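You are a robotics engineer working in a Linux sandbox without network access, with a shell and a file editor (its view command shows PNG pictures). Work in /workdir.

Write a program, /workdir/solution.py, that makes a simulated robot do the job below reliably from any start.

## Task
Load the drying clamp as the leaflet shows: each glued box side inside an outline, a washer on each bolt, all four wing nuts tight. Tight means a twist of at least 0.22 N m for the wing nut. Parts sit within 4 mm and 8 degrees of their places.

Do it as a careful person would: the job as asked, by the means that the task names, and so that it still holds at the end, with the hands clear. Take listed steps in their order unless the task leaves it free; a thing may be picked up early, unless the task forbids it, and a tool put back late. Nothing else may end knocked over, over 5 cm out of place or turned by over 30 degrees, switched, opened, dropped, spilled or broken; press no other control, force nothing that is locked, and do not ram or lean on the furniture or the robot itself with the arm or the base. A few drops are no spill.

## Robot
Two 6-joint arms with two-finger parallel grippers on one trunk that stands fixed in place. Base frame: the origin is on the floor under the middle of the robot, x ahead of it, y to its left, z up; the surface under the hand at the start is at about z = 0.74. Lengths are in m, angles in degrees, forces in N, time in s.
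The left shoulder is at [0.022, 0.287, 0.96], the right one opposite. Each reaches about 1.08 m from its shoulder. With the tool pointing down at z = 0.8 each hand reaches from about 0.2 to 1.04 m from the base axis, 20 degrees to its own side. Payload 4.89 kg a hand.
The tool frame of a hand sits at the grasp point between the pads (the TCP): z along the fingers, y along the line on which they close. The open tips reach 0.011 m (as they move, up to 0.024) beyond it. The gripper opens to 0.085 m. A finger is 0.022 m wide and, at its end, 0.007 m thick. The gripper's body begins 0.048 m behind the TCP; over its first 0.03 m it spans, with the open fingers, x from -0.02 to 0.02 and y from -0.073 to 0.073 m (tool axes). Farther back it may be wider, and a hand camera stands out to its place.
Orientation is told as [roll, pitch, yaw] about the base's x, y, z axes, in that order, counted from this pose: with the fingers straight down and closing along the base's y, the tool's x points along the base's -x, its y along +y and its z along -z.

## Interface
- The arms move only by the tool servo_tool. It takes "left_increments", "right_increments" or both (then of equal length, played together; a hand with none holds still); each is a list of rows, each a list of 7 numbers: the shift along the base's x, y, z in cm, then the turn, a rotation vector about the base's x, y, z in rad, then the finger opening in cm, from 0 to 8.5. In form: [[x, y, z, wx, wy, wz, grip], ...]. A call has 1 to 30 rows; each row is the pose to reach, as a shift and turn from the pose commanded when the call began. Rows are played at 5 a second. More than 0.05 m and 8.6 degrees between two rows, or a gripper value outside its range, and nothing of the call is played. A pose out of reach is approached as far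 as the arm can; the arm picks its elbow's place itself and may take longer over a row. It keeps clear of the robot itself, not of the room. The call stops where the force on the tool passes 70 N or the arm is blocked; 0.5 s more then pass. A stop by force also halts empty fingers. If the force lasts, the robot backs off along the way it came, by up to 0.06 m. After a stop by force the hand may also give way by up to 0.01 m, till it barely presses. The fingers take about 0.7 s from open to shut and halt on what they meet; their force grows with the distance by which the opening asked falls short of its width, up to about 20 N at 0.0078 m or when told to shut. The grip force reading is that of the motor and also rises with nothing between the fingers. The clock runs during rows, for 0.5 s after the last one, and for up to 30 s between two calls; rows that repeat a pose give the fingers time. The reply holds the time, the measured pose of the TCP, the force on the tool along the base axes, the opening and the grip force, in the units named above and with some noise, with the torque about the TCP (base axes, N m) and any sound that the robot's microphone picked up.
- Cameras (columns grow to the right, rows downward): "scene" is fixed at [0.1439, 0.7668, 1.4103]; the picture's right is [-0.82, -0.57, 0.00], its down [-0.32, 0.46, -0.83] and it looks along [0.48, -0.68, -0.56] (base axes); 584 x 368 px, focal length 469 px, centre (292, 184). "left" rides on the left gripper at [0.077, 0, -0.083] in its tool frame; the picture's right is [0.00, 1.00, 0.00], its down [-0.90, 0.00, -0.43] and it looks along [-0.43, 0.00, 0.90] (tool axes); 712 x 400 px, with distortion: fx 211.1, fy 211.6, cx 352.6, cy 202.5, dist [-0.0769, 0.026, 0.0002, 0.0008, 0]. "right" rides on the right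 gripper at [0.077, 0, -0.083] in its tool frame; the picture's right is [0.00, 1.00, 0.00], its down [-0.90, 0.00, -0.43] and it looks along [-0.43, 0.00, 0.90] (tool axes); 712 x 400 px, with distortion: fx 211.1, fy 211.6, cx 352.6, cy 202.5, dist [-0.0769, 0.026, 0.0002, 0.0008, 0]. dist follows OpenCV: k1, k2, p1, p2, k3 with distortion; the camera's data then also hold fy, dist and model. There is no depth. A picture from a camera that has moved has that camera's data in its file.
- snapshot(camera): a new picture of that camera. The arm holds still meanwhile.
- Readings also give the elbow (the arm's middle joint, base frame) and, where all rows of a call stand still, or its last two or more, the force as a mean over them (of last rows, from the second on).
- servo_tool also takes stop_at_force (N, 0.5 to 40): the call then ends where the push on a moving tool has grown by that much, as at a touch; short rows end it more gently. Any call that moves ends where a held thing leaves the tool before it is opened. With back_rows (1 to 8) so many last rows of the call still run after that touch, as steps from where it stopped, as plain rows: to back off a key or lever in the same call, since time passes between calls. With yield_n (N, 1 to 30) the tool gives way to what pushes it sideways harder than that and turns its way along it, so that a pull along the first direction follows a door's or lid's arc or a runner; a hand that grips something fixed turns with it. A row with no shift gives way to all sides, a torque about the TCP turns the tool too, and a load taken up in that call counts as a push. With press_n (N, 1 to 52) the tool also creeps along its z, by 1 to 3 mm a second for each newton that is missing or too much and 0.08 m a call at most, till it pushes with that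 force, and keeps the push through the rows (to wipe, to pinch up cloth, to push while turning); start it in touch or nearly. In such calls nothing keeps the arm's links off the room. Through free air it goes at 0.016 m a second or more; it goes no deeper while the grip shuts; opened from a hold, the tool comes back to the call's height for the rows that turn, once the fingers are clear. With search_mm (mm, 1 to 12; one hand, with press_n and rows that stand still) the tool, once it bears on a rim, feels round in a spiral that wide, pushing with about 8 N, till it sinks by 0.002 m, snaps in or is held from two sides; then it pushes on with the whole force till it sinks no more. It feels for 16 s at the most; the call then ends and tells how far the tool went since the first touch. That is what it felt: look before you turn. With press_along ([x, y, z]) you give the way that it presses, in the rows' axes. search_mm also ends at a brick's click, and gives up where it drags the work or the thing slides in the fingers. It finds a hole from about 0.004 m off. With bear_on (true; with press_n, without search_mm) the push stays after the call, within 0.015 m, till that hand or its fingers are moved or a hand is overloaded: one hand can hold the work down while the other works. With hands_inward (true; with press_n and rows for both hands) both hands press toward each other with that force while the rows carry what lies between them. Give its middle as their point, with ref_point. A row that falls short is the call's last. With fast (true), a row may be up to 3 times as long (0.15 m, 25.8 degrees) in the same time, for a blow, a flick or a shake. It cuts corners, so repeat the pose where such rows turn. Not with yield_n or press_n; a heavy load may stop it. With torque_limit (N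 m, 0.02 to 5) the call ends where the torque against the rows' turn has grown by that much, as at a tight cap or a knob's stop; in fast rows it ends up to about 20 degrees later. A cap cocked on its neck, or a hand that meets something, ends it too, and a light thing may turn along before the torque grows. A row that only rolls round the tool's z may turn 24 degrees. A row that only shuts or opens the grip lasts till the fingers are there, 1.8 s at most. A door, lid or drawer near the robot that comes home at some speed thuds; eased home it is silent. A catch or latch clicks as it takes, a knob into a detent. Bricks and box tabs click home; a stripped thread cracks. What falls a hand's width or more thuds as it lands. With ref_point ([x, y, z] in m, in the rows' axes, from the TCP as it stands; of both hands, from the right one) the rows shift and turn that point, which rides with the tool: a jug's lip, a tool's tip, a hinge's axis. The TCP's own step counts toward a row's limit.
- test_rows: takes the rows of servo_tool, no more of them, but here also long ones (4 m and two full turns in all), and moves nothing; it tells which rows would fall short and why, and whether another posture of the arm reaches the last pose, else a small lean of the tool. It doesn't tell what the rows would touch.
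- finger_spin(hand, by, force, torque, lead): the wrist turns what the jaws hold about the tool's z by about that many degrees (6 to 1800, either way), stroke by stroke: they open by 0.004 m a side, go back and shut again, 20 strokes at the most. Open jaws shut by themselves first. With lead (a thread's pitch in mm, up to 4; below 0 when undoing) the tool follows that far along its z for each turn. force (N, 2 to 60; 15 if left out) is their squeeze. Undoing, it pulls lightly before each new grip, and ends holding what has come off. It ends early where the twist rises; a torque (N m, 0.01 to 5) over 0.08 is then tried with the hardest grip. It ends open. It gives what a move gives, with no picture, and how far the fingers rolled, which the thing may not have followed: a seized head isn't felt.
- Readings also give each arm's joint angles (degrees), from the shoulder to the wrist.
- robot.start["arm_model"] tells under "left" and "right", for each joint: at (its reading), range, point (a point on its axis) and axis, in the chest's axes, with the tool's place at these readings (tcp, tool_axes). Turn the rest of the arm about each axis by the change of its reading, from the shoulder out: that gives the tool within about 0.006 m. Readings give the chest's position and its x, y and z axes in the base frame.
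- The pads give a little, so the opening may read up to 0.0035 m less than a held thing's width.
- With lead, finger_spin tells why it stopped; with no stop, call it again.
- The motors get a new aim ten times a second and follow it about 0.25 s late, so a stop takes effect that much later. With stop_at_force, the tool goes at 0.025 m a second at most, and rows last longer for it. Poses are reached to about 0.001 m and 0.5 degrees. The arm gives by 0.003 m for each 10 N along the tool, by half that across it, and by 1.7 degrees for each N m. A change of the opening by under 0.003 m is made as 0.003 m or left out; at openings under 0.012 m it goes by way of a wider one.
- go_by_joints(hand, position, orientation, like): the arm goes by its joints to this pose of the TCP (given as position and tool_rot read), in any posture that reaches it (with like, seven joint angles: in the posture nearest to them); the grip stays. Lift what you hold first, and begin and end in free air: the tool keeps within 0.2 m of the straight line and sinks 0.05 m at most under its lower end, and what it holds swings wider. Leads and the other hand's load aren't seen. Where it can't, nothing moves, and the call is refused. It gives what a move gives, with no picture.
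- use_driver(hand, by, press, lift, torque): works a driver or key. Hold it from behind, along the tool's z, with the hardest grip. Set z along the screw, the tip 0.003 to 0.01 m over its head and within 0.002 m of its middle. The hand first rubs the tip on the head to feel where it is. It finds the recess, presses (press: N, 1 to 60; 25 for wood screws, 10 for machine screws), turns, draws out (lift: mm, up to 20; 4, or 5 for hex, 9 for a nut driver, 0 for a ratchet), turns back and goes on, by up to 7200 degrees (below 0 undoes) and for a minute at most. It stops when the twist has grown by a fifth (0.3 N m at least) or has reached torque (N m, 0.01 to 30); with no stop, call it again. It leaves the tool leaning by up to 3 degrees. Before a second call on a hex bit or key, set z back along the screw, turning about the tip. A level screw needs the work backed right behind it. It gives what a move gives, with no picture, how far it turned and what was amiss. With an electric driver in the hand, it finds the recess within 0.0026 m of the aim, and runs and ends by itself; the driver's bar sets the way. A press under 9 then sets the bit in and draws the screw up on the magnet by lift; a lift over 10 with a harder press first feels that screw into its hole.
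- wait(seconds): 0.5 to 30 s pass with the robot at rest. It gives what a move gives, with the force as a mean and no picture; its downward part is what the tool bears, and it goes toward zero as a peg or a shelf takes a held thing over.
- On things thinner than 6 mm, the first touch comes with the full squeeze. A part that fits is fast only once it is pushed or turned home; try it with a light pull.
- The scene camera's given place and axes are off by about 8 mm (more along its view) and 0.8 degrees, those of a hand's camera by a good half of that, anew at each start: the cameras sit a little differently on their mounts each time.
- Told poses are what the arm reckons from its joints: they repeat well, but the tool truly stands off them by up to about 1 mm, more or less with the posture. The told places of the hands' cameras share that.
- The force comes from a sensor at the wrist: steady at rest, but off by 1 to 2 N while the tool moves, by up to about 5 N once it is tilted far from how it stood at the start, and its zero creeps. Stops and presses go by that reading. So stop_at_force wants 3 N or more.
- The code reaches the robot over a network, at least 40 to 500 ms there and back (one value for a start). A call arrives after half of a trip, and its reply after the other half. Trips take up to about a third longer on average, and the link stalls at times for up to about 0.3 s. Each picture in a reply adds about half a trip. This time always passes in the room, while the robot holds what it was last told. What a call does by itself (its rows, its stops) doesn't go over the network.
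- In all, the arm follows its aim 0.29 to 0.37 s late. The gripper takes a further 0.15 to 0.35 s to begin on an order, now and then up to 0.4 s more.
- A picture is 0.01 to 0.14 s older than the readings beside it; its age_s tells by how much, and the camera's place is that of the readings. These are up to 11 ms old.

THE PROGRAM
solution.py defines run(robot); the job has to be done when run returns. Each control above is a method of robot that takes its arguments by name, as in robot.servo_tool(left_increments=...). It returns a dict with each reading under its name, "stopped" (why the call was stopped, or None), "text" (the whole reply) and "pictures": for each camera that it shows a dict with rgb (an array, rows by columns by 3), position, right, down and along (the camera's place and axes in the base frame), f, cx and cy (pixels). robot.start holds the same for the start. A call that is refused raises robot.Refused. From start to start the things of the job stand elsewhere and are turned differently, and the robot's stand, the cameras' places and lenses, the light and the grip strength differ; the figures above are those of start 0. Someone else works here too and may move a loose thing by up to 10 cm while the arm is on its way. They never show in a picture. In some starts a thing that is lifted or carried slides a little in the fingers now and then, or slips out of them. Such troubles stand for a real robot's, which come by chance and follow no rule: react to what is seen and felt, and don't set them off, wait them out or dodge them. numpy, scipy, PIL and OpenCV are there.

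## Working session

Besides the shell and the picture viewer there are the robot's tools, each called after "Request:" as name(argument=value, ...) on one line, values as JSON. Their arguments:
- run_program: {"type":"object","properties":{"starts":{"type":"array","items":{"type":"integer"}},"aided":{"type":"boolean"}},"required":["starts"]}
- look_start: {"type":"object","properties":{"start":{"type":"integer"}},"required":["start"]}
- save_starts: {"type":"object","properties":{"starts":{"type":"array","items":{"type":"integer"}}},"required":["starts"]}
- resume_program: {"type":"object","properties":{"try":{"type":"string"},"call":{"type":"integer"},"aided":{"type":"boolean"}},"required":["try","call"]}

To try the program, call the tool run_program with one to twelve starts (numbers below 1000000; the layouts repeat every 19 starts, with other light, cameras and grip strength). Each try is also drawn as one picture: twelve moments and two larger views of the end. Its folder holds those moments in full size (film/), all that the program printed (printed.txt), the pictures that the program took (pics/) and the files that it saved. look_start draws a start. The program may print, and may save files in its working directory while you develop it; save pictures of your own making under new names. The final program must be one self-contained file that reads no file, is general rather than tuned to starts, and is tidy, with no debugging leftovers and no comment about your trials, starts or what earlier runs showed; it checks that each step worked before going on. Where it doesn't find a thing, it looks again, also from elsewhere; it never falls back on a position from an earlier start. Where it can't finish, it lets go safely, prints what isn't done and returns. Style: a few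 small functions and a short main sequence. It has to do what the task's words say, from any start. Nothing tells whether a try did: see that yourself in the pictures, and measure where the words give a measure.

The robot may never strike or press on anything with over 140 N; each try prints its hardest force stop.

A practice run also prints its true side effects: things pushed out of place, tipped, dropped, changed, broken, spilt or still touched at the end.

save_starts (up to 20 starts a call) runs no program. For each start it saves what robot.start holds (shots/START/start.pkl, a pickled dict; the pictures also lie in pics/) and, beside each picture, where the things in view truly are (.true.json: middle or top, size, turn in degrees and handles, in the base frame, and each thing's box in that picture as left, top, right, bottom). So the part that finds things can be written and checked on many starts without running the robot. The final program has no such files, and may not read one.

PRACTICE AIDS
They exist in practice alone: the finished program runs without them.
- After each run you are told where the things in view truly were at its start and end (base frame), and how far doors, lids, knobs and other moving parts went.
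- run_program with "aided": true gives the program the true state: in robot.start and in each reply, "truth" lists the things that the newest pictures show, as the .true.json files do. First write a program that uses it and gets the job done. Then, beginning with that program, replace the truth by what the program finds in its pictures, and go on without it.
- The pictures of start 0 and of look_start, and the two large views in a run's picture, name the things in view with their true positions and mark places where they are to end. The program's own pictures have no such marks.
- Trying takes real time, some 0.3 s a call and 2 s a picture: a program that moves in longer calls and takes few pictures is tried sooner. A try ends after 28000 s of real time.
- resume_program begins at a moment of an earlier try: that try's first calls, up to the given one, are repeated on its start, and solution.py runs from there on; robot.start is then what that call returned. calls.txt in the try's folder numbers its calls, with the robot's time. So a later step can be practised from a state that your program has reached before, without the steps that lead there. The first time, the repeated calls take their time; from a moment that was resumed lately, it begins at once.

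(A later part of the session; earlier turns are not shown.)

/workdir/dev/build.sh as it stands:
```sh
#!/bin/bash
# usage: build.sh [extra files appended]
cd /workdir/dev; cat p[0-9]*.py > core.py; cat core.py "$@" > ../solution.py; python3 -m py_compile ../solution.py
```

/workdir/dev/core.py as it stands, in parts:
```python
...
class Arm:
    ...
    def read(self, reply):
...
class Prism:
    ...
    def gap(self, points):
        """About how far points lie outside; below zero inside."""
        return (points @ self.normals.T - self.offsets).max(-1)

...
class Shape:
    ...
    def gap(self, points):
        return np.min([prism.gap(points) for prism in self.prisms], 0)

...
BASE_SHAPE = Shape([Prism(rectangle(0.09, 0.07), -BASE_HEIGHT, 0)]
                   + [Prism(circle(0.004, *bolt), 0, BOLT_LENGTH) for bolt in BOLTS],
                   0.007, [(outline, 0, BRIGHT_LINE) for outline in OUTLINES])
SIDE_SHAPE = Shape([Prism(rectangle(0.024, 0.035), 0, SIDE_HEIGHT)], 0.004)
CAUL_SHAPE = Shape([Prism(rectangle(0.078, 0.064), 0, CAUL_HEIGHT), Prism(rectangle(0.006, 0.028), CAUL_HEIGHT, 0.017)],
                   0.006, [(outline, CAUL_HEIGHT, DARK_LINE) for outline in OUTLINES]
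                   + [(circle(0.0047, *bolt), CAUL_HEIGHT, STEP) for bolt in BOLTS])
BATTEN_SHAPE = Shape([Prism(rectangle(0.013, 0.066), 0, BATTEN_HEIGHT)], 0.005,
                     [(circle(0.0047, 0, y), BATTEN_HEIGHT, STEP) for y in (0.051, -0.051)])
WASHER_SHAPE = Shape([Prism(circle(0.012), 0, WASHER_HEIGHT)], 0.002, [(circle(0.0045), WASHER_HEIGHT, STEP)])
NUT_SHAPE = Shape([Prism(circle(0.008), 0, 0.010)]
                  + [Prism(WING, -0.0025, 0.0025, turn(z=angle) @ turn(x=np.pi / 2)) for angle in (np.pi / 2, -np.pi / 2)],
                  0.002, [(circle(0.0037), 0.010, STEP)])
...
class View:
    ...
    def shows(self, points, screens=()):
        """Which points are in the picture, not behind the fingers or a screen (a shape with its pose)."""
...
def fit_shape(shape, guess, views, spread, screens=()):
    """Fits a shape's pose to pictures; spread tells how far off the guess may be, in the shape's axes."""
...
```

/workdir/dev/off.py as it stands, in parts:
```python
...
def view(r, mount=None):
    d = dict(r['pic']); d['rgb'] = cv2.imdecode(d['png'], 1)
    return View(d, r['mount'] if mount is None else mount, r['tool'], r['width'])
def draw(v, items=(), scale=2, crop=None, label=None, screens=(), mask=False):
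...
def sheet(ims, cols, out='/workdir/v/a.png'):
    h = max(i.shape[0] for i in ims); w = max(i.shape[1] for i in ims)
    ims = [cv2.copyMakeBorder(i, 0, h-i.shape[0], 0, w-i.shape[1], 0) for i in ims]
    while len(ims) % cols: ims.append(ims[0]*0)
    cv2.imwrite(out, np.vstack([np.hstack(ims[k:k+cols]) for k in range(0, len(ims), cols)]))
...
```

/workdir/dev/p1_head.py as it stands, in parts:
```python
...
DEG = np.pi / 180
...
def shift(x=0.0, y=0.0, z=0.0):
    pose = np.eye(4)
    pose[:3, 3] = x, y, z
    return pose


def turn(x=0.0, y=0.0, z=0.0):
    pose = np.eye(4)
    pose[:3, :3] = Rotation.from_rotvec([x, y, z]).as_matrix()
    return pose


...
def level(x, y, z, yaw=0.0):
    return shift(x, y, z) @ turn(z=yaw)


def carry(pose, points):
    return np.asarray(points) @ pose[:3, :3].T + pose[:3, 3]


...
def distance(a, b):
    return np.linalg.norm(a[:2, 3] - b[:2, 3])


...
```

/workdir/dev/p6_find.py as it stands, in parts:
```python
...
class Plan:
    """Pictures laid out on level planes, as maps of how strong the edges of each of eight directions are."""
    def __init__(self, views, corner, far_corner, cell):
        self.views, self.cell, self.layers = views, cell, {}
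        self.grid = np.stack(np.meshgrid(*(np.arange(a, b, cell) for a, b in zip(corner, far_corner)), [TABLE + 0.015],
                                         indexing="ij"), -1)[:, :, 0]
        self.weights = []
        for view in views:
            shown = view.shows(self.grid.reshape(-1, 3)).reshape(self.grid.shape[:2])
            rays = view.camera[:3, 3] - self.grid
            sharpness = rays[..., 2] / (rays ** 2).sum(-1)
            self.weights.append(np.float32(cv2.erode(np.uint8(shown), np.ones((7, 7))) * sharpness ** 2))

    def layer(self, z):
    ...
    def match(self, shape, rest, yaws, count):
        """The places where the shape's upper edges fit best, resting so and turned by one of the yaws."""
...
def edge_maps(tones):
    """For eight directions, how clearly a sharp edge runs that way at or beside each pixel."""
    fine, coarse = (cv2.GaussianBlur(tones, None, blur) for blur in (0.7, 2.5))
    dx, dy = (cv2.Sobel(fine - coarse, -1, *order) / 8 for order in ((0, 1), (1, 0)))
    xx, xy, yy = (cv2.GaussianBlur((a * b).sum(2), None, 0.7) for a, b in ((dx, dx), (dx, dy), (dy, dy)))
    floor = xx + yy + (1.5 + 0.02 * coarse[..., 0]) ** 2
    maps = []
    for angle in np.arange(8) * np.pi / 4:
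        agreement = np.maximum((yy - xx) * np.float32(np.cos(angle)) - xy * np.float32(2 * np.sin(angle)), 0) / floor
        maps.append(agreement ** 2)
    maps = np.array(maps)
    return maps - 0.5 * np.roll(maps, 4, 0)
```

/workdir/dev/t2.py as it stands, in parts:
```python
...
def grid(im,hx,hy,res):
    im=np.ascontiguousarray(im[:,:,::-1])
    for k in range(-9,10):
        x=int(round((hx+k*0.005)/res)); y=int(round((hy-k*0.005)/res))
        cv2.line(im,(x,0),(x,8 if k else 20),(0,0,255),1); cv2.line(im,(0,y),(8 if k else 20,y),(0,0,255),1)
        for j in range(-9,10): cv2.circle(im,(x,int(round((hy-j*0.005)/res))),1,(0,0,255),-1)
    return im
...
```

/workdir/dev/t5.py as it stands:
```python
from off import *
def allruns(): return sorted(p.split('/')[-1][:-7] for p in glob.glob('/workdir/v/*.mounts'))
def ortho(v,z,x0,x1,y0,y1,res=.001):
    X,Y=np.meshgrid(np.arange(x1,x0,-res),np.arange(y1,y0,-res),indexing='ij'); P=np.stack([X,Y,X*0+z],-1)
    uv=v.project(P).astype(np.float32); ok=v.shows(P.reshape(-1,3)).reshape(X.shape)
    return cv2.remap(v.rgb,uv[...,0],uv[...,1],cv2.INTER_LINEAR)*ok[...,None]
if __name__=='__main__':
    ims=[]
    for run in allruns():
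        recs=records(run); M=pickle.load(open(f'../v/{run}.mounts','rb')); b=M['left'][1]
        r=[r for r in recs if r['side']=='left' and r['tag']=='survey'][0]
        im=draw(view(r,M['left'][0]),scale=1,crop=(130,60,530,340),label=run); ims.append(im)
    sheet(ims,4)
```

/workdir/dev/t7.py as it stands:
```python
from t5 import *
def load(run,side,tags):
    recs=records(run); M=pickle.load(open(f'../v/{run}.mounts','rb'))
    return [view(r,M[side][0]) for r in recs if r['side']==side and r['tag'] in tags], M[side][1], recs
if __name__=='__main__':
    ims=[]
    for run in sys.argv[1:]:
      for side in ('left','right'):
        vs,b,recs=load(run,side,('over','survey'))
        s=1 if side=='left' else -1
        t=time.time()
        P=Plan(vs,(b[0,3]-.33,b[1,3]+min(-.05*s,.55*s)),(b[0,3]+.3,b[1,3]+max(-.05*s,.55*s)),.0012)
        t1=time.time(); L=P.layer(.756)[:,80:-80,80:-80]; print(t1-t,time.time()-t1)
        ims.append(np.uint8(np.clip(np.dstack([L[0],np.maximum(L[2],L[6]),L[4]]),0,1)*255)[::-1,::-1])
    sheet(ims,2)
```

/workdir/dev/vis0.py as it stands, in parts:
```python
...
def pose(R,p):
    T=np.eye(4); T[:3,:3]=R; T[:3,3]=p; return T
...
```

View /workdir/v/a.png

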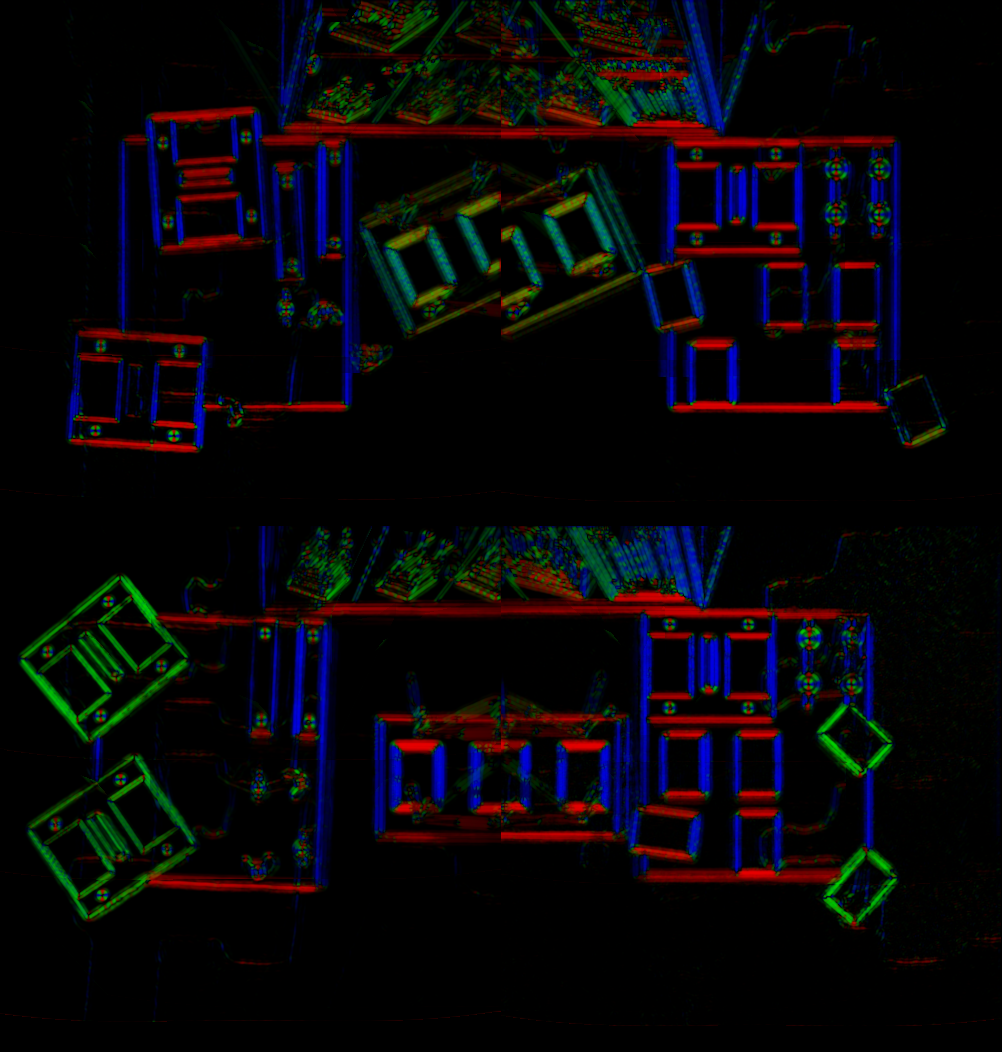

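```bash
cd /workdir/dev; python3 - <<'E'
s=open('p6_find.py').read()
s=s.replace('''            shown = view.shows(self.grid.reshape(-1, 3)).reshape(self.grid.shape[:2])
            rays = view.camera[:3, 3] - self.grid
            sharpness = rays[..., 2] / (rays ** 2).sum(-1)
            self.weights.append(np.float32(cv2.erode(np.uint8(shown), np.ones((7, 7))) * sharpness ** 2))
''','''            rays = view.camera[:3, 3] - self.grid[::4, ::4]
            shown = view.shows(self.grid[::4, ::4].reshape(-1, 3)).reshape(rays.shape[:2])
            weight = cv2.erode(np.uint8(shown), np.ones((3, 3))) * (rays[..., 2] / (rays ** 2).sum(-1)) ** 2
            self.weights.append(cv2.resize(np.float32(weight), self.grid.shape[1::-1]))
''')
s=s.replace('''    dx, dy = (cv2.Sobel(fine - coarse, -1, *order) / 8 for order in ((0, 1), (1, 0)))
    xx, xy, yy = (cv2.GaussianBlur((a * b).sum(2), None, 0.7) for a, b in ((dx, dx), (dx, dy), (dy, dy)))
    floor = xx + yy + (1.5 + 0.02 * coarse[..., 0]) ** 2
''','''    dx, dy, wide_dx, wide_dy = (cv2.Sobel(image, -1, *order) / 8 for image in (fine, coarse) for order in ((0, 1), (1, 0)))
    sharp = np.maximum(1 - np.sqrt((wide_dx ** 2 + wide_dy ** 2).sum(2) / ((dx ** 2 + dy ** 2).sum(2) + 1e-3)), 0) ** 2
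    xx, xy, yy = (cv2.GaussianBlur((a * b).sum(2) * sharp, None, 0.7) for a, b in ((dx, dx), (dx, dy), (dy, dy)))
    floor = xx + yy + (1.0 + 0.012 * coarse[..., 0]) ** 2
''')
open('p6_find.py','w').write(s)
E
./build.sh
cat > t8.py <<'E'
from t7 import *
K={'side':(SIDE_SHAPE,'glued',np.pi,24),'caul':(CAUL_SHAPE,'white',np.pi,60),'batten':(BATTEN_SHAPE,'beech',np.pi,60),'washer':(WASHER_SHAPE,'washer',0,1)}
def truths(recs,word):
    out=[]
    for r in recs:
        for t in r['truth']:
            if t['name'].startswith(word) and not any(np.hypot(*(np.array(t['centre'][:2])-o['centre'][:2]))<.01 for o in out): out.append(t)
    return out
if __name__=='__main__':
  for run in sys.argv[1:] or allruns():
    for side in ('left','right'):
        vs,b,recs=load(run,side,('over','survey'))
        s=1 if side=='left' else -1
        t=time.time()
        P=Plan(vs,(b[0,3]-.33,b[1,3]+min(-.05*s,.55*s)),(b[0,3]+.3,b[1,3]+max(-.05*s,.55*s)),.0015)
        for kind in (('caul','batten') if s>0 else ('side','caul','washer')):
            shape,word,per,n=K[kind]; T=truths(recs,word)
            zs=(.754,) if kind=='washer' else (.741,.746)
            c=sorted([m for z in zs for m in P.match(shape,shift(z=z),np.arange(n)*per/n,10)],key=lambda m:-m[0])
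            keep=[]
            for sc,p in c:
                if all(distance(p,q)>.015 for _,q in keep): keep.append((sc,p))
            line=''
            for sc,p in keep[:{'side':9,'caul':4,'batten':4,'washer':7}[kind]]:
                f=fit_shape(shape,p,vs,[.002,.002,.003,.05,.05,.05] if kind!='washer' else [.002,.002,.002,.01,.01,.01])
                d=min(np.hypot(*(np.array(t['centre'][:2])-f.pose[:2,3])) for t in T)
                line+=(' %.2f/%.2f(%.1f)'%(sc,f.support,d*1e3) if d<.006 else ' [%.2f/%.2f]'%(sc,f.support))
            print(run[9:],kind,line)
        #print(time.time()-t)
E
time python3 t8.py | sort -k2,2 -s
```

```text
18 batten  0.67/0.70(1.9) 0.62/0.78(1.5) [0.41/0.41] [0.36/0.36]
19 batten  0.70/0.84(1.6) 0.61/0.75(1.9) [0.43/0.37] [0.43/0.35]
20 batten  0.71/0.81(2.0) 0.59/0.72(1.3) [0.47/0.54] [0.40/0.34]
21 batten  0.74/0.84(2.1) 0.63/0.75(1.7) [0.45/0.40] [0.41/0.55]
22 batten  0.67/0.81(1.3) 0.58/0.66(1.6) [0.42/0.45] [0.41/0.54]
23 batten  0.73/0.84(1.0) 0.63/0.76(0.7) [0.46/0.59] [0.44/0.37]
24 batten  0.68/0.74(1.7) 0.59/0.69(1.4) [0.44/0.43] [0.42/0.36]
25 batten  0.72/0.92(2.3) 0.70/0.76(2.2) [0.45/0.44] [0.44/0.36]
26 batten  0.61/0.74(0.5) 0.57/0.89(2.4) [0.43/0.46] [0.38/0.45]
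27 batten  0.70/0.81(1.2) 0.62/0.75(1.3) [0.38/0.41] [0.36/0.36]
28 batten  0.66/0.89(0.4) 0.55/0.78(0.5) [0.40/0.44] [0.40/0.43]
29 batten  0.67/0.69(0.8) 0.56/0.74(1.4) [0.39/0.33] [0.37/0.44]
30 batten  0.69/0.77(1.4) 0.57/0.71(1.9) [0.43/0.38] [0.40/0.50]
31 batten  0.72/0.83(0.4) 0.54/0.72(0.7) [0.43/0.36] [0.41/0.44]
32 batten  0.72/0.90(1.7) 0.63/0.79(1.6) [0.43/0.37] [0.41/0.49]
33 batten  0.73/0.74(1.0) 0.57/0.78(1.3) [0.42/0.36] [0.42/0.29]
34 batten  0.69/0.82(1.6) 0.61/0.75(1.4) [0.45/0.36] [0.42/0.34]
35 batten  0.70/0.81(0.9) 0.60/0.74(1.2) [0.47/0.53] [0.43/0.36]
36 batten  0.71/0.84(0.9) 0.57/0.69(1.0) [0.44/0.43] [0.44/0.38]
18 caul  0.55/0.64(2.3) 0.50/0.60(2.2) [0.27/0.33] [0.24/0.24]
18 caul  0.70/0.74(1.1) [0.35/0.38] [0.33/0.35] [0.31/0.32]
19 caul  0.72/0.82(2.0) 0.61/0.77(2.2) [0.37/0.41] [0.37/0.40]
19 caul  0.75/0.80(0.3) [0.36/0.40] [0.36/0.41] [0.35/0.35]
20 caul  0.59/0.76(1.5) 0.54/0.76(1.1) [0.26/0.34] [0.26/0.34]
20 caul  0.73/0.81(0.7) [0.35/0.41] [0.31/0.34] [0.31/0.37]
21 caul  0.62/0.76(1.3) 0.59/0.81(1.7) [0.28/0.36] [0.27/0.35]
21 caul  0.68/0.74(0.2) [0.33/0.38] [0.30/0.33] [0.29/0.35]
22 caul  0.63/0.79(1.7) 0.60/0.78(1.8) [0.29/0.35] [0.28/0.35]
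22 caul  0.65/0.66(0.5) [0.32/0.35] [0.29/0.28] [0.27/0.28]
23 caul  0.67/0.81(1.2) 0.56/0.80(1.5) [0.28/0.31] [0.28/0.39]
23 caul  0.69/0.77(0.7) [0.34/0.39] [0.30/0.32] [0.29/0.34]
24 caul  0.59/0.75(1.5) 0.58/0.80(1.2) [0.27/0.33] [0.27/0.34]
24 caul  0.73/0.81(0.5) [0.35/0.40] [0.33/0.34] [0.31/0.36]
25 caul  0.64/0.82(2.3) 0.60/0.81(2.7) [0.31/0.40] [0.29/0.39]
25 caul  0.64/0.75(0.6) [0.31/0.38] [0.30/0.33] [0.30/0.34]
26 caul  0.65/0.83(0.6) 0.57/0.81(0.3) [0.34/0.40] [0.31/0.38]
26 caul  0.68/0.74(1.0) [0.32/0.34] [0.31/0.38] [0.29/0.30]
27 caul  0.55/0.81(1.0) 0.55/0.82(1.2) [0.26/0.35] [0.26/0.37]
27 caul  0.74/0.79(1.4) [0.36/0.40] [0.33/0.33] [0.32/0.39]
28 caul  0.59/0.78(0.5) 0.55/0.82(0.5) [0.32/0.39] [0.24/0.34]
28 caul  0.64/0.69(1.1) [0.31/0.36] [0.30/0.37] [0.28/0.31]
29 caul  0.59/0.75(1.4) 0.46/0.74(1.3) [0.27/0.35] [0.26/0.34]
29 caul  0.70/0.78(1.3) [0.34/0.40] [0.32/0.32] [0.30/0.35]
30 caul  0.67/0.79(1.7) 0.59/0.76(2.0) [0.32/0.40] [0.31/0.36]
30 caul  0.75/0.81(0.4) [0.36/0.42] [0.34/0.35] [0.32/0.38]
31 caul  0.53/0.73(1.0) 0.53/0.72(0.7) [0.26/0.33] [0.24/0.32]
31 caul  0.71/0.80(0.1) [0.35/0.42] [0.34/0.39] [0.33/0.36]
32 caul  0.72/0.80(1.5) 0.65/0.85(1.3) [0.34/0.35] [0.33/0.38]
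32 caul  0.74/0.83(1.5) [0.36/0.40] [0.35/0.42] [0.33/0.32]
33 caul  0.59/0.83(1.3) 0.49/0.77(1.0) [0.26/0.37] [0.25/0.37]
33 caul  0.64/0.70(0.5) [0.30/0.37] [0.29/0.31] [0.28/0.30]
34 caul  0.60/0.78(1.2) 0.57/0.82(1.2) [0.31/0.40] [0.28/0.38]
34 caul  0.73/0.78(0.6) [0.35/0.39] [0.33/0.36] [0.31/0.38]
35 caul  0.58/0.78(1.0) 0.54/0.71(1.2) [0.31/0.38] [0.23/0.28]
35 caul  0.71/0.76(0.5) [0.34/0.39] [0.31/0.33] [0.31/0.40]
36 caul  0.66/0.77(1.2) 0.56/0.80(1.0) [0.29/0.38] [0.29/0.34]
36 caul  0.71/0.75(1.0) [0.33/0.40] [0.32/0.32] [0.30/0.38]
18 side  0.79/0.78(0.8) 0.77/0.83(0.6) 0.72/0.82(0.8) [0.70/0.60] 0.68/0.79(0.8) [0.67/0.51] 0.67/0.85(1.0) [0.66/0.56] 0.60/0.81(0.7)
19 side  [0.78/0.70] [0.75/0.67] 0.74/0.86(0.7) [0.74/0.66] [0.74/0.67] 0.71/0.77(0.7) 0.70/0.80(0.9) 0.63/0.86(0.6) 0.62/0.81(0.6)
20 side  0.79/0.70(0.7) [0.76/0.68] [0.72/0.64] [0.70/0.57] 0.69/0.81(0.7) 0.65/0.76(0.6) 0.63/0.70(0.3) 0.62/0.74(0.5) [0.47/0.41]
21 side  0.77/0.72(0.2) [0.73/0.61] 0.73/0.75(0.1) 0.69/0.83(0.1) 0.69/0.75(0.3) [0.66/0.56] [0.64/0.55] 0.55/0.75(0.2) 0.52/0.70(0.7)
22 side  0.65/0.79(0.3) 0.65/0.76(0.5) [0.61/0.48] 0.61/0.62(0.8) [0.60/0.49] 0.60/0.72(0.6) [0.56/0.61] 0.49/0.54(0.7) [0.48/0.58]
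23 side  [0.77/0.67] 0.75/0.69(0.6) 0.72/0.71(0.6) 0.71/0.71(0.7) [0.69/0.60] 0.68/0.64(0.4) 0.66/0.71(0.7) [0.61/0.56] 0.61/0.73(0.6)
24 side  [0.76/0.65] 0.74/0.74(0.7) [0.72/0.62] [0.69/0.67] 0.64/0.76(0.8) 0.62/0.83(0.6) 0.61/0.77(0.5) [0.50/0.41] 0.49/0.74(1.1)
25 side  0.75/0.77(1.2) 0.73/0.70(1.2) 0.71/0.68(1.1) 0.68/0.67(1.1) [0.67/0.70] [0.65/0.66] [0.64/0.58] 0.63/0.77(1.1) 0.61/0.72(0.1)
26 side  0.76/0.70(0.8) [0.74/0.64] 0.72/0.69(0.9) [0.70/0.64] 0.66/0.75(1.2) [0.65/0.63] 0.63/0.75(1.3) 0.63/0.71(0.6) [0.62/0.58]
27 side  0.80/0.80(1.3) [0.77/0.67] 0.72/0.81(1.0) 0.72/0.89(1.3) 0.72/0.85(1.2) [0.71/0.56] [0.69/0.62] 0.68/0.89(1.1) 0.58/0.71(1.2)
28 side  0.74/0.66(1.1) 0.72/0.89(1.8) 0.71/0.66(1.8) 0.71/0.67(1.8) [0.67/0.68] 0.66/0.67(1.2) [0.65/0.62] 0.60/0.71(1.4) [0.57/0.51]
29 side  0.78/0.70(1.3) [0.75/0.63] 0.72/0.79(1.8) 0.71/0.84(1.1) [0.69/0.63] 0.69/0.71(1.4) 0.68/0.68(1.2) [0.63/0.62] 0.49/0.69(0.7)
30 side  0.79/0.77(0.4) 0.74/0.72(0.3) 0.74/0.83(0.4) [0.73/0.61] [0.72/0.68] [0.71/0.65] 0.70/0.76(0.4) [0.65/0.61] 0.63/0.74(0.6)
31 side  0.73/0.83(1.0) [0.73/0.64] 0.72/0.82(0.4) [0.71/0.58] [0.71/0.66] 0.68/0.86(0.5) 0.65/0.84(0.4) 0.61/0.80(1.3) 0.50/0.78(0.9)
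32 side  0.75/0.81(1.8) [0.74/0.74] [0.74/0.67] [0.72/0.70] 0.67/0.79(2.7) 0.67/0.86(1.4) 0.65/0.73(1.1) [0.64/0.65] 0.60/0.84(1.6)
33 side  0.73/0.67(0.5) 0.69/0.73(0.7) 0.69/0.64(0.5) 0.67/0.67(0.8) [0.63/0.64] [0.58/0.47] [0.58/0.51] 0.56/0.65(1.1) [0.50/0.61]
34 side  [0.74/0.73] [0.73/0.66] [0.72/0.66] 0.71/0.77(0.6) 0.69/0.80(0.6) 0.69/0.82(0.7) [0.67/0.65] 0.65/0.80(0.7) 0.63/0.80(0.8)
35 side  0.79/0.74(0.6) 0.76/0.80(0.6) 0.74/0.89(0.6) [0.71/0.68] [0.67/0.57] [0.66/0.56] 0.65/0.94(1.0) [0.62/0.62] 0.61/0.74(0.6)
36 side  0.80/0.78(1.0) 0.78/0.74(1.0) 0.74/0.73(1.2) 0.72/0.79(1.1) [0.70/0.64] [0.68/0.66] [0.67/0.73] 0.66/0.77(1.1) [0.64/0.60]
18 washer  0.56/0.78(1.7) 0.54/0.70(1.5) 0.45/0.73(2.0) 0.34/0.66(1.9) [0.30/0.33] [0.29/0.37] [0.28/0.33]
19 washer  0.50/0.69(1.0) 0.49/0.74(1.1) 0.48/0.71(1.2) 0.45/0.72(1.0) [0.27/0.36] [0.26/0.24] [0.26/0.33]
20 washer  0.49/0.71(0.2) 0.46/0.69(0.2) 0.46/0.72(0.2) 0.45/0.72(0.3) [0.29/0.46] [0.27/0.33] [0.26/0.34]
21 washer  0.49/0.71(0.5) 0.45/0.71(0.6) 0.45/0.69(0.3) 0.42/0.64(0.5) [0.27/0.32] [0.27/0.26] [0.26/0.34]
22 washer  0.47/0.67(1.3) 0.46/0.63(1.6) 0.45/0.68(1.3) 0.44/0.61(1.5) [0.27/0.26] [0.26/0.30] [0.26/0.27]
23 washer  0.54/0.72(0.5) 0.44/0.66(0.5) 0.44/0.68(0.5) 0.43/0.66(0.5) [0.25/0.32] [0.25/0.34] [0.23/0.36]
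24 washer  0.53/0.77(1.0) 0.52/0.76(0.9) 0.49/0.74(1.1) 0.46/0.73(1.1) [0.28/0.43] [0.26/0.34] [0.26/0.31]
25 washer  0.51/0.77(0.6) 0.47/0.70(0.4) 0.46/0.66(0.7) 0.45/0.67(0.7) [0.27/0.29] [0.26/0.36] [0.26/0.33]
26 washer  0.54/0.74(1.7) 0.48/0.71(1.5) 0.47/0.67(1.7) 0.45/0.66(1.7) [0.27/0.28] [0.26/0.33] [0.25/0.34]
27 washer  0.57/0.76(1.4) 0.55/0.76(1.2) 0.55/0.73(1.3) 0.45/0.70(1.3) [0.29/0.38] [0.28/0.33] [0.28/0.37]
28 washer  0.51/0.73(1.4) 0.48/0.66(1.8) 0.45/0.66(0.7) 0.42/0.67(1.6) [0.29/0.35] [0.28/0.29] [0.27/0.38]
29 washer  0.55/0.77(1.7) 0.47/0.68(1.9) 0.44/0.67(1.7) 0.42/0.69(1.7) [0.27/0.39] [0.26/0.34] [0.25/0.33]
30 washer  0.52/0.76(0.8) 0.49/0.71(0.9) 0.48/0.72(0.6) 0.45/0.70(0.9) [0.27/0.34] [0.26/0.29] [0.26/0.32]
31 washer  0.48/0.75(0.6) 0.46/0.73(0.5) 0.43/0.67(1.1) 0.41/0.65(1.0) [0.30/0.39] [0.26/0.34] [0.26/0.43]
32 washer  0.48/0.75(1.0) 0.47/0.72(1.4) 0.45/0.73(1.3) 0.42/0.73(1.3) [0.27/0.36] [0.26/0.36] [0.26/0.43]
33 washer  0.47/0.71(1.1) 0.45/0.63(1.3) 0.45/0.62(1.3) 0.43/0.66(1.3) [0.28/0.30] [0.27/0.34] [0.26/0.34]
34 washer  0.43/0.65(0.5) 0.42/0.63(0.8) 0.41/0.66(0.6) 0.41/0.63(0.6) [0.27/0.40] [0.26/0.36] [0.26/0.37]
35 washer  0.47/0.74(0.8) 0.47/0.70(0.8) 0.46/0.71(0.9) 0.45/0.73(0.9) [0.25/0.26] [0.25/0.36] [0.24/0.26]
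36 washer  0.52/0.71(1.7) 0.50/0.74(1.8) 0.49/0.72(1.7) 0.48/0.70(1.8) [0.29/0.40] [0.27/0.36] [0.26/0.29]
real	2m13.838s
user	2m50.751s
sys	0m2.374s
```

```bash
cd /workdir/dev; cat > t9.py <<'E'
from t8 import *
def lying(z,tilt): return shift(z=z)@turn(y=np.pi/2+tilt*DEG)@shift(z=-.010)
RESTS=[(shift(z=z),np.pi,12) for z in (.74,.746)]+[(lying(z+.008,t),2*np.pi,24) for z in (.74,.746) for t in (0,24)]
def nutfits(vs,b,others):
    P=Plan(vs,(b[0,3]-.3,b[1,3]+.03),(b[0,3]+.1,b[1,3]+.45),.001)
    c=sorted([m for rest,per,n in RESTS for m in P.match(NUT_SHAPE,rest,np.arange(n)*per/n,30)],key=lambda m:-m[0])
    groups=[]
    for sc,p in c:
        mid=carry(p,[0,0,.01])
        if any(sh.gap(carry(np.linalg.inv(q),[mid[0],mid[1],q[2,3]+.001*(-1 if sh is BASE_SHAPE else 1)]))<.004 for sh,q in others): continue
        for g in groups:
            if np.linalg.norm(carry(g[0][1],[0,0,.01])-mid)<.02: g.append((sc,p)); break
        else: groups.append([(sc,p)])
    out=[]
    for g in groups[:6]:
        fs=[fit_shape(NUT_SHAPE,p,vs,[.0015,.0015,.0015,.12,.12,.12]) for sc,p in g[:4]]
        out.append((g[0][0],max(fs,key=lambda f:f.support),fs))
    return out
if __name__=='__main__':
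  ims=[];res={}
  for run in sys.argv[2:] or allruns():
    vs,b,recs=load(run,'left',sys.argv[1].split(','))
    others=[(BASE_SHAPE,b)]+[(sh,level(*t['centre'][:2],.746,t['yaw']*DEG)) for sh,w in ((CAUL_SHAPE,'white'),(BATTEN_SHAPE,'beech')) for t in truths(recs,w)]
    t=time.time(); out=nutfits(vs,b,others)
    print(run[9:],' '.join('%.2f/%.2f(%d,%d,%.0f)'%(sc,f.support,np.arcsin(f.pose[2,2])/DEG,np.arcsin(f.pose[2,1])/DEG,1e3*carry(f.pose,[0,0,.01])[2]-740) for sc,f,_ in out),round(time.time()-t,1))
    res[run]=[f.pose for _,f,_ in out]
  pickle.dump(res,open('../v/nuts_%s.pkl'%sys.argv[1],'wb'))
E
(python3 t9.py over,survey > /tmp/a.txt &  python3 t9.py over,survey,close > /tmp/b.txt; wait); cat /tmp/a.txt; echo; cat /tmp/b.txt
```

```text
18 0.22/0.57(0,2,11) 0.20/0.18(83,-1,10) 0.20/0.18(75,11,10) 0.20/0.31(13,-8,9) 0.18/0.27(-14,4,11) 0.17/0.54(87,1,15) 3.3
19 0.26/0.54(-5,0,12) 0.26/0.21(84,2,18) 0.26/0.65(88,0,9) 0.21/0.23(87,-1,10) 0.21/0.54(0,-4,12) 0.20/0.31(-2,-3,13) 3.2
20 0.26/0.48(88,0,15) 0.22/0.55(-28,2,5) 0.22/0.35(-2,2,13) 0.21/0.54(2,0,12) 0.19/0.24(-24,-2,8) 0.18/0.31(84,0,10) 3.7
21 0.31/0.61(0,0,13) 0.30/0.63(-6,1,13) 0.27/0.63(-25,2,6) 0.24/0.37(-2,2,16) 0.22/0.23(83,5,16) 0.21/0.20(86,2,15) 3.6
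22 0.27/0.37(72,1,15) 0.27/0.38(73,1,14) 0.25/0.61(-1,-2,6) 0.25/0.40(72,3,13) 0.23/0.65(-2,-3,6) 0.21/0.29(-19,-1,8) 3.4
23 0.30/0.64(-3,1,12) 0.27/0.67(-28,0,6) 0.25/0.40(-27,-4,7) 0.24/0.45(7,-4,9) 0.20/0.28(-6,4,9) 0.19/0.25(86,0,10) 3.7
24 0.23/0.68(89,0,15) 0.22/0.55(-25,3,5) 0.21/0.37(85,3,10) 0.21/0.42(88,1,10) 0.21/0.28(-16,2,15) 0.20/0.18(80,-3,15) 3.7
25 0.30/0.65(86,0,14) 0.29/0.58(73,0,16) 0.28/0.30(84,1,15) 0.25/0.60(0,-1,11) 0.23/0.69(0,-2,11) 0.22/0.64(-5,0,12) 3.9
26 0.31/0.64(1,-1,7) 0.29/0.67(-28,1,5) 0.29/0.58(-5,-2,12) 0.28/0.67(87,1,15) 0.24/0.28(83,1,7) 0.23/0.48(12,-8,16) 3.6
27 0.28/0.60(-2,-1,13) 0.27/0.65(-28,1,6) 0.24/0.20(87,1,16) 0.23/0.26(-24,-4,11) 0.22/0.54(1,2,13) 0.21/0.31(-23,2,10) 3.8
28 0.25/0.64(-27,-1,6) 0.24/0.53(-1,1,12) 0.21/0.54(-19,0,5) 0.17/0.57(88,1,14) 0.17/0.23(-5,0,7) 0.17/0.26(-13,3,8) 4.8
29 0.27/0.55(2,1,12) 0.25/0.57(1,0,12) 0.23/0.51(-1,0,12) 0.21/0.41(-6,1,7) 0.19/0.37(5,0,9) 0.19/0.62(-28,-1,5) 4.0
30 0.29/0.34(74,2,16) 0.23/0.55(0,0,12) 0.22/0.50(88,0,15) 0.20/0.62(0,0,14) 0.19/0.24(83,1,10) 0.19/0.29(-23,6,13) 3.1
31 0.27/0.36(72,1,16) 0.27/0.25(-20,0,5) 0.25/0.37(73,1,16) 0.22/0.53(-20,0,5) 0.22/0.57(0,0,13) 0.20/0.15(83,-1,17) 4.1
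32 0.32/0.62(-5,0,12) 0.26/0.66(88,0,14) 0.25/0.33(2,3,8) 0.24/0.22(78,10,9) 0.22/0.30(-28,-2,5) 0.20/0.52(3,0,12) 3.4
33 0.29/0.56(0,1,12) 0.28/0.66(-27,1,6) 0.25/0.59(89,0,15) 0.24/0.58(-4,0,12) 0.20/0.24(0,-7,7) 0.18/0.22(-23,-2,6) 4.2
34 0.26/0.55(87,-2,15) 0.24/0.53(87,0,15) 0.22/0.53(0,0,12) 0.21/0.52(0,-1,12) 0.17/0.23(83,-3,18) 0.17/0.23(85,0,9) 3.0
35 0.31/0.58(-8,-6,9) 0.27/0.22(84,3,16) 0.26/0.57(-2,3,6) 0.24/0.56(0,0,6) 0.21/0.57(89,0,15) 0.20/0.34(-19,6,14) 4.1
36 0.24/0.58(0,-1,12) 0.24/0.52(87,1,15) 0.23/0.60(-28,-1,5) 0.23/0.30(8,0,13) 0.23/0.29(-16,2,11) 0.20/0.32(-16,1,8) 4.9

18 0.23/0.54(88,-1,14) 0.22/0.53(0,2,12) 0.21/0.50(1,0,12) 0.20/0.17(83,3,9) 0.18/0.22(-20,4,5) 0.18/0.25(80,-6,8) 6.8
19 0.28/0.61(88,0,9) 0.26/0.58(-1,-1,6) 0.22/0.49(-2,0,12) 0.21/0.23(-22,-6,8) 0.21/0.30(71,-1,17) 0.20/0.50(0,0,12) 4.5
20 0.30/0.55(-27,1,5) 0.21/0.19(82,-6,10) 0.21/0.23(81,-5,16) 0.21/0.25(77,3,15) 0.21/0.21(83,-6,9) 0.21/0.24(-23,1,16) 5.7
21 0.33/0.62(-26,2,6) 0.28/0.55(-1,0,13) 0.28/0.58(0,0,13) 0.27/0.24(85,-1,17) 0.24/0.50(89,0,16) 0.23/0.24(82,-7,9) 6.4
22 0.29/0.61(0,-3,6) 0.25/0.60(0,-3,6) 0.22/0.22(89,0,14) 0.21/0.55(0,0,12) 0.20/0.22(-16,3,15) 0.20/0.47(-2,-1,12) 6.2
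23 0.31/0.65(-25,0,6) 0.29/0.62(-1,0,13) 0.28/0.58(-2,1,12) 0.24/0.36(-31,0,12) 0.21/0.54(89,0,15) 0.20/0.20(83,-4,7) 4.3
24 0.28/0.62(89,0,15) 0.27/0.52(-25,0,5) 0.26/0.58(0,0,12) 0.25/0.51(2,0,12) 0.22/0.18(89,0,7) 0.21/0.22(-22,-2,8) 6.6
25 0.28/0.35(-25,-1,7) 0.26/0.62(-2,0,12) 0.24/0.58(88,0,14) 0.23/0.26(-10,-8,4) 0.23/0.65(0,-1,12) 0.19/0.22(0,0,9) 6.7
26 0.34/0.64(-27,1,6) 0.25/0.57(89,0,16) 0.23/0.58(0,-1,13) 0.22/0.22(84,5,15) 0.21/0.27(81,-6,10) 0.21/0.21(85,-1,7) 6.1
27 0.30/0.64(-27,0,6) 0.29/0.60(1,-1,13) 0.29/0.57(0,0,13) 0.26/0.19(85,4,17) 0.23/0.52(0,-1,13) 0.19/0.20(-4,-2,8) 7.3
28 0.28/0.63(-27,0,5) 0.24/0.55(-23,0,5) 0.21/0.56(88,0,15) 0.20/0.24(-13,0,10) 0.19/0.20(-19,9,6) 0.18/0.24(-22,0,10) 7.8
29 0.28/0.60(-28,0,5) 0.24/0.50(0,1,12) 0.22/0.47(0,0,12) 0.22/0.53(0,0,12) 0.19/0.16(83,3,8) 0.17/0.18(84,0,8) 5.3
30 0.29/0.63(0,0,12) 0.25/0.50(0,0,12) 0.23/0.19(84,3,15) 0.23/0.25(78,0,16) 0.21/0.19(86,0,12) 0.20/0.23(-7,3,12) 4.7
31 0.33/0.53(-2,0,13) 0.28/0.53(-27,1,6) 0.26/0.56(-3,0,13) 0.25/0.48(-1,-1,12) 0.20/0.21(-18,-2,8) 0.18/0.28(-14,-8,15) 4.9
32 0.29/0.62(89,0,14) 0.27/0.25(84,0,12) 0.27/0.21(80,-8,10) 0.25/0.61(89,0,14) 0.24/0.51(2,0,12) 0.23/0.52(0,0,12) 4.3
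33 0.35/0.63(-27,0,6) 0.29/0.57(-3,0,13) 0.28/0.50(-1,0,13) 0.21/0.50(89,0,16) 0.19/0.22(83,-5,16) 0.19/0.22(-22,9,6) 4.9
34 0.23/0.50(0,0,13) 0.22/0.51(88,0,15) 0.21/0.18(80,-1,14) 0.21/0.20(77,0,16) 0.21/0.21(87,-1,13) 0.20/0.15(-7,3,14) 4.2
35 0.31/0.55(-2,4,6) 0.30/0.58(0,1,6) 0.25/0.57(-2,-16,7) 0.23/0.53(88,0,15) 0.22/0.30(72,0,16) 0.19/0.20(-23,3,4) 4.9
36 0.29/0.59(-27,-1,6) 0.22/0.52(89,0,15) 0.20/0.48(88,0,15) 0.19/0.25(-26,4,5) 0.17/0.50(0,-1,13) 0.17/0.18(82,7,8) 4.4
```

```bash
cd /workdir/dev; cat > t10.py <<'E'
from t8 import *
res=pickle.load(open('../v/nuts_over,survey,close.pkl','rb'))
items=[]
for run in allruns():
    vs,b,recs=load(run,'left',('close','survey'))
    for p in res[run]:
        f=fit_shape(NUT_SHAPE,p,vs,[.0005]*3+[.03]*3)
        if f.support<.46: continue
        c=carry(f.pose,[0,0,.01])
        for v in vs:
            d=np.linalg.norm(v.camera[:3,3]-c)
            if d<.17 and v.shows(carry(f.pose,NUT_SHAPE.points)).mean()>.95: items.append((d,run,v,f.pose,c))
items.sort(key=lambda i:i[0]); print(len(items))
ims=[]
for d,run,v,p,c in items[:12]:
    v.rgb=255*(v.rgb/255)**.6
    lab='%s t%d z%.1f'%(run[9:],np.arcsin(p[2,2])/DEG,c[2]*1e3-740)
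    ims+= [draw(v,[],4,(c,45),lab),draw(v,[(NUT_SHAPE,p)],4,(c,45))]
sheet(ims,4)
E
python3 t10.py
```

```text
24
```

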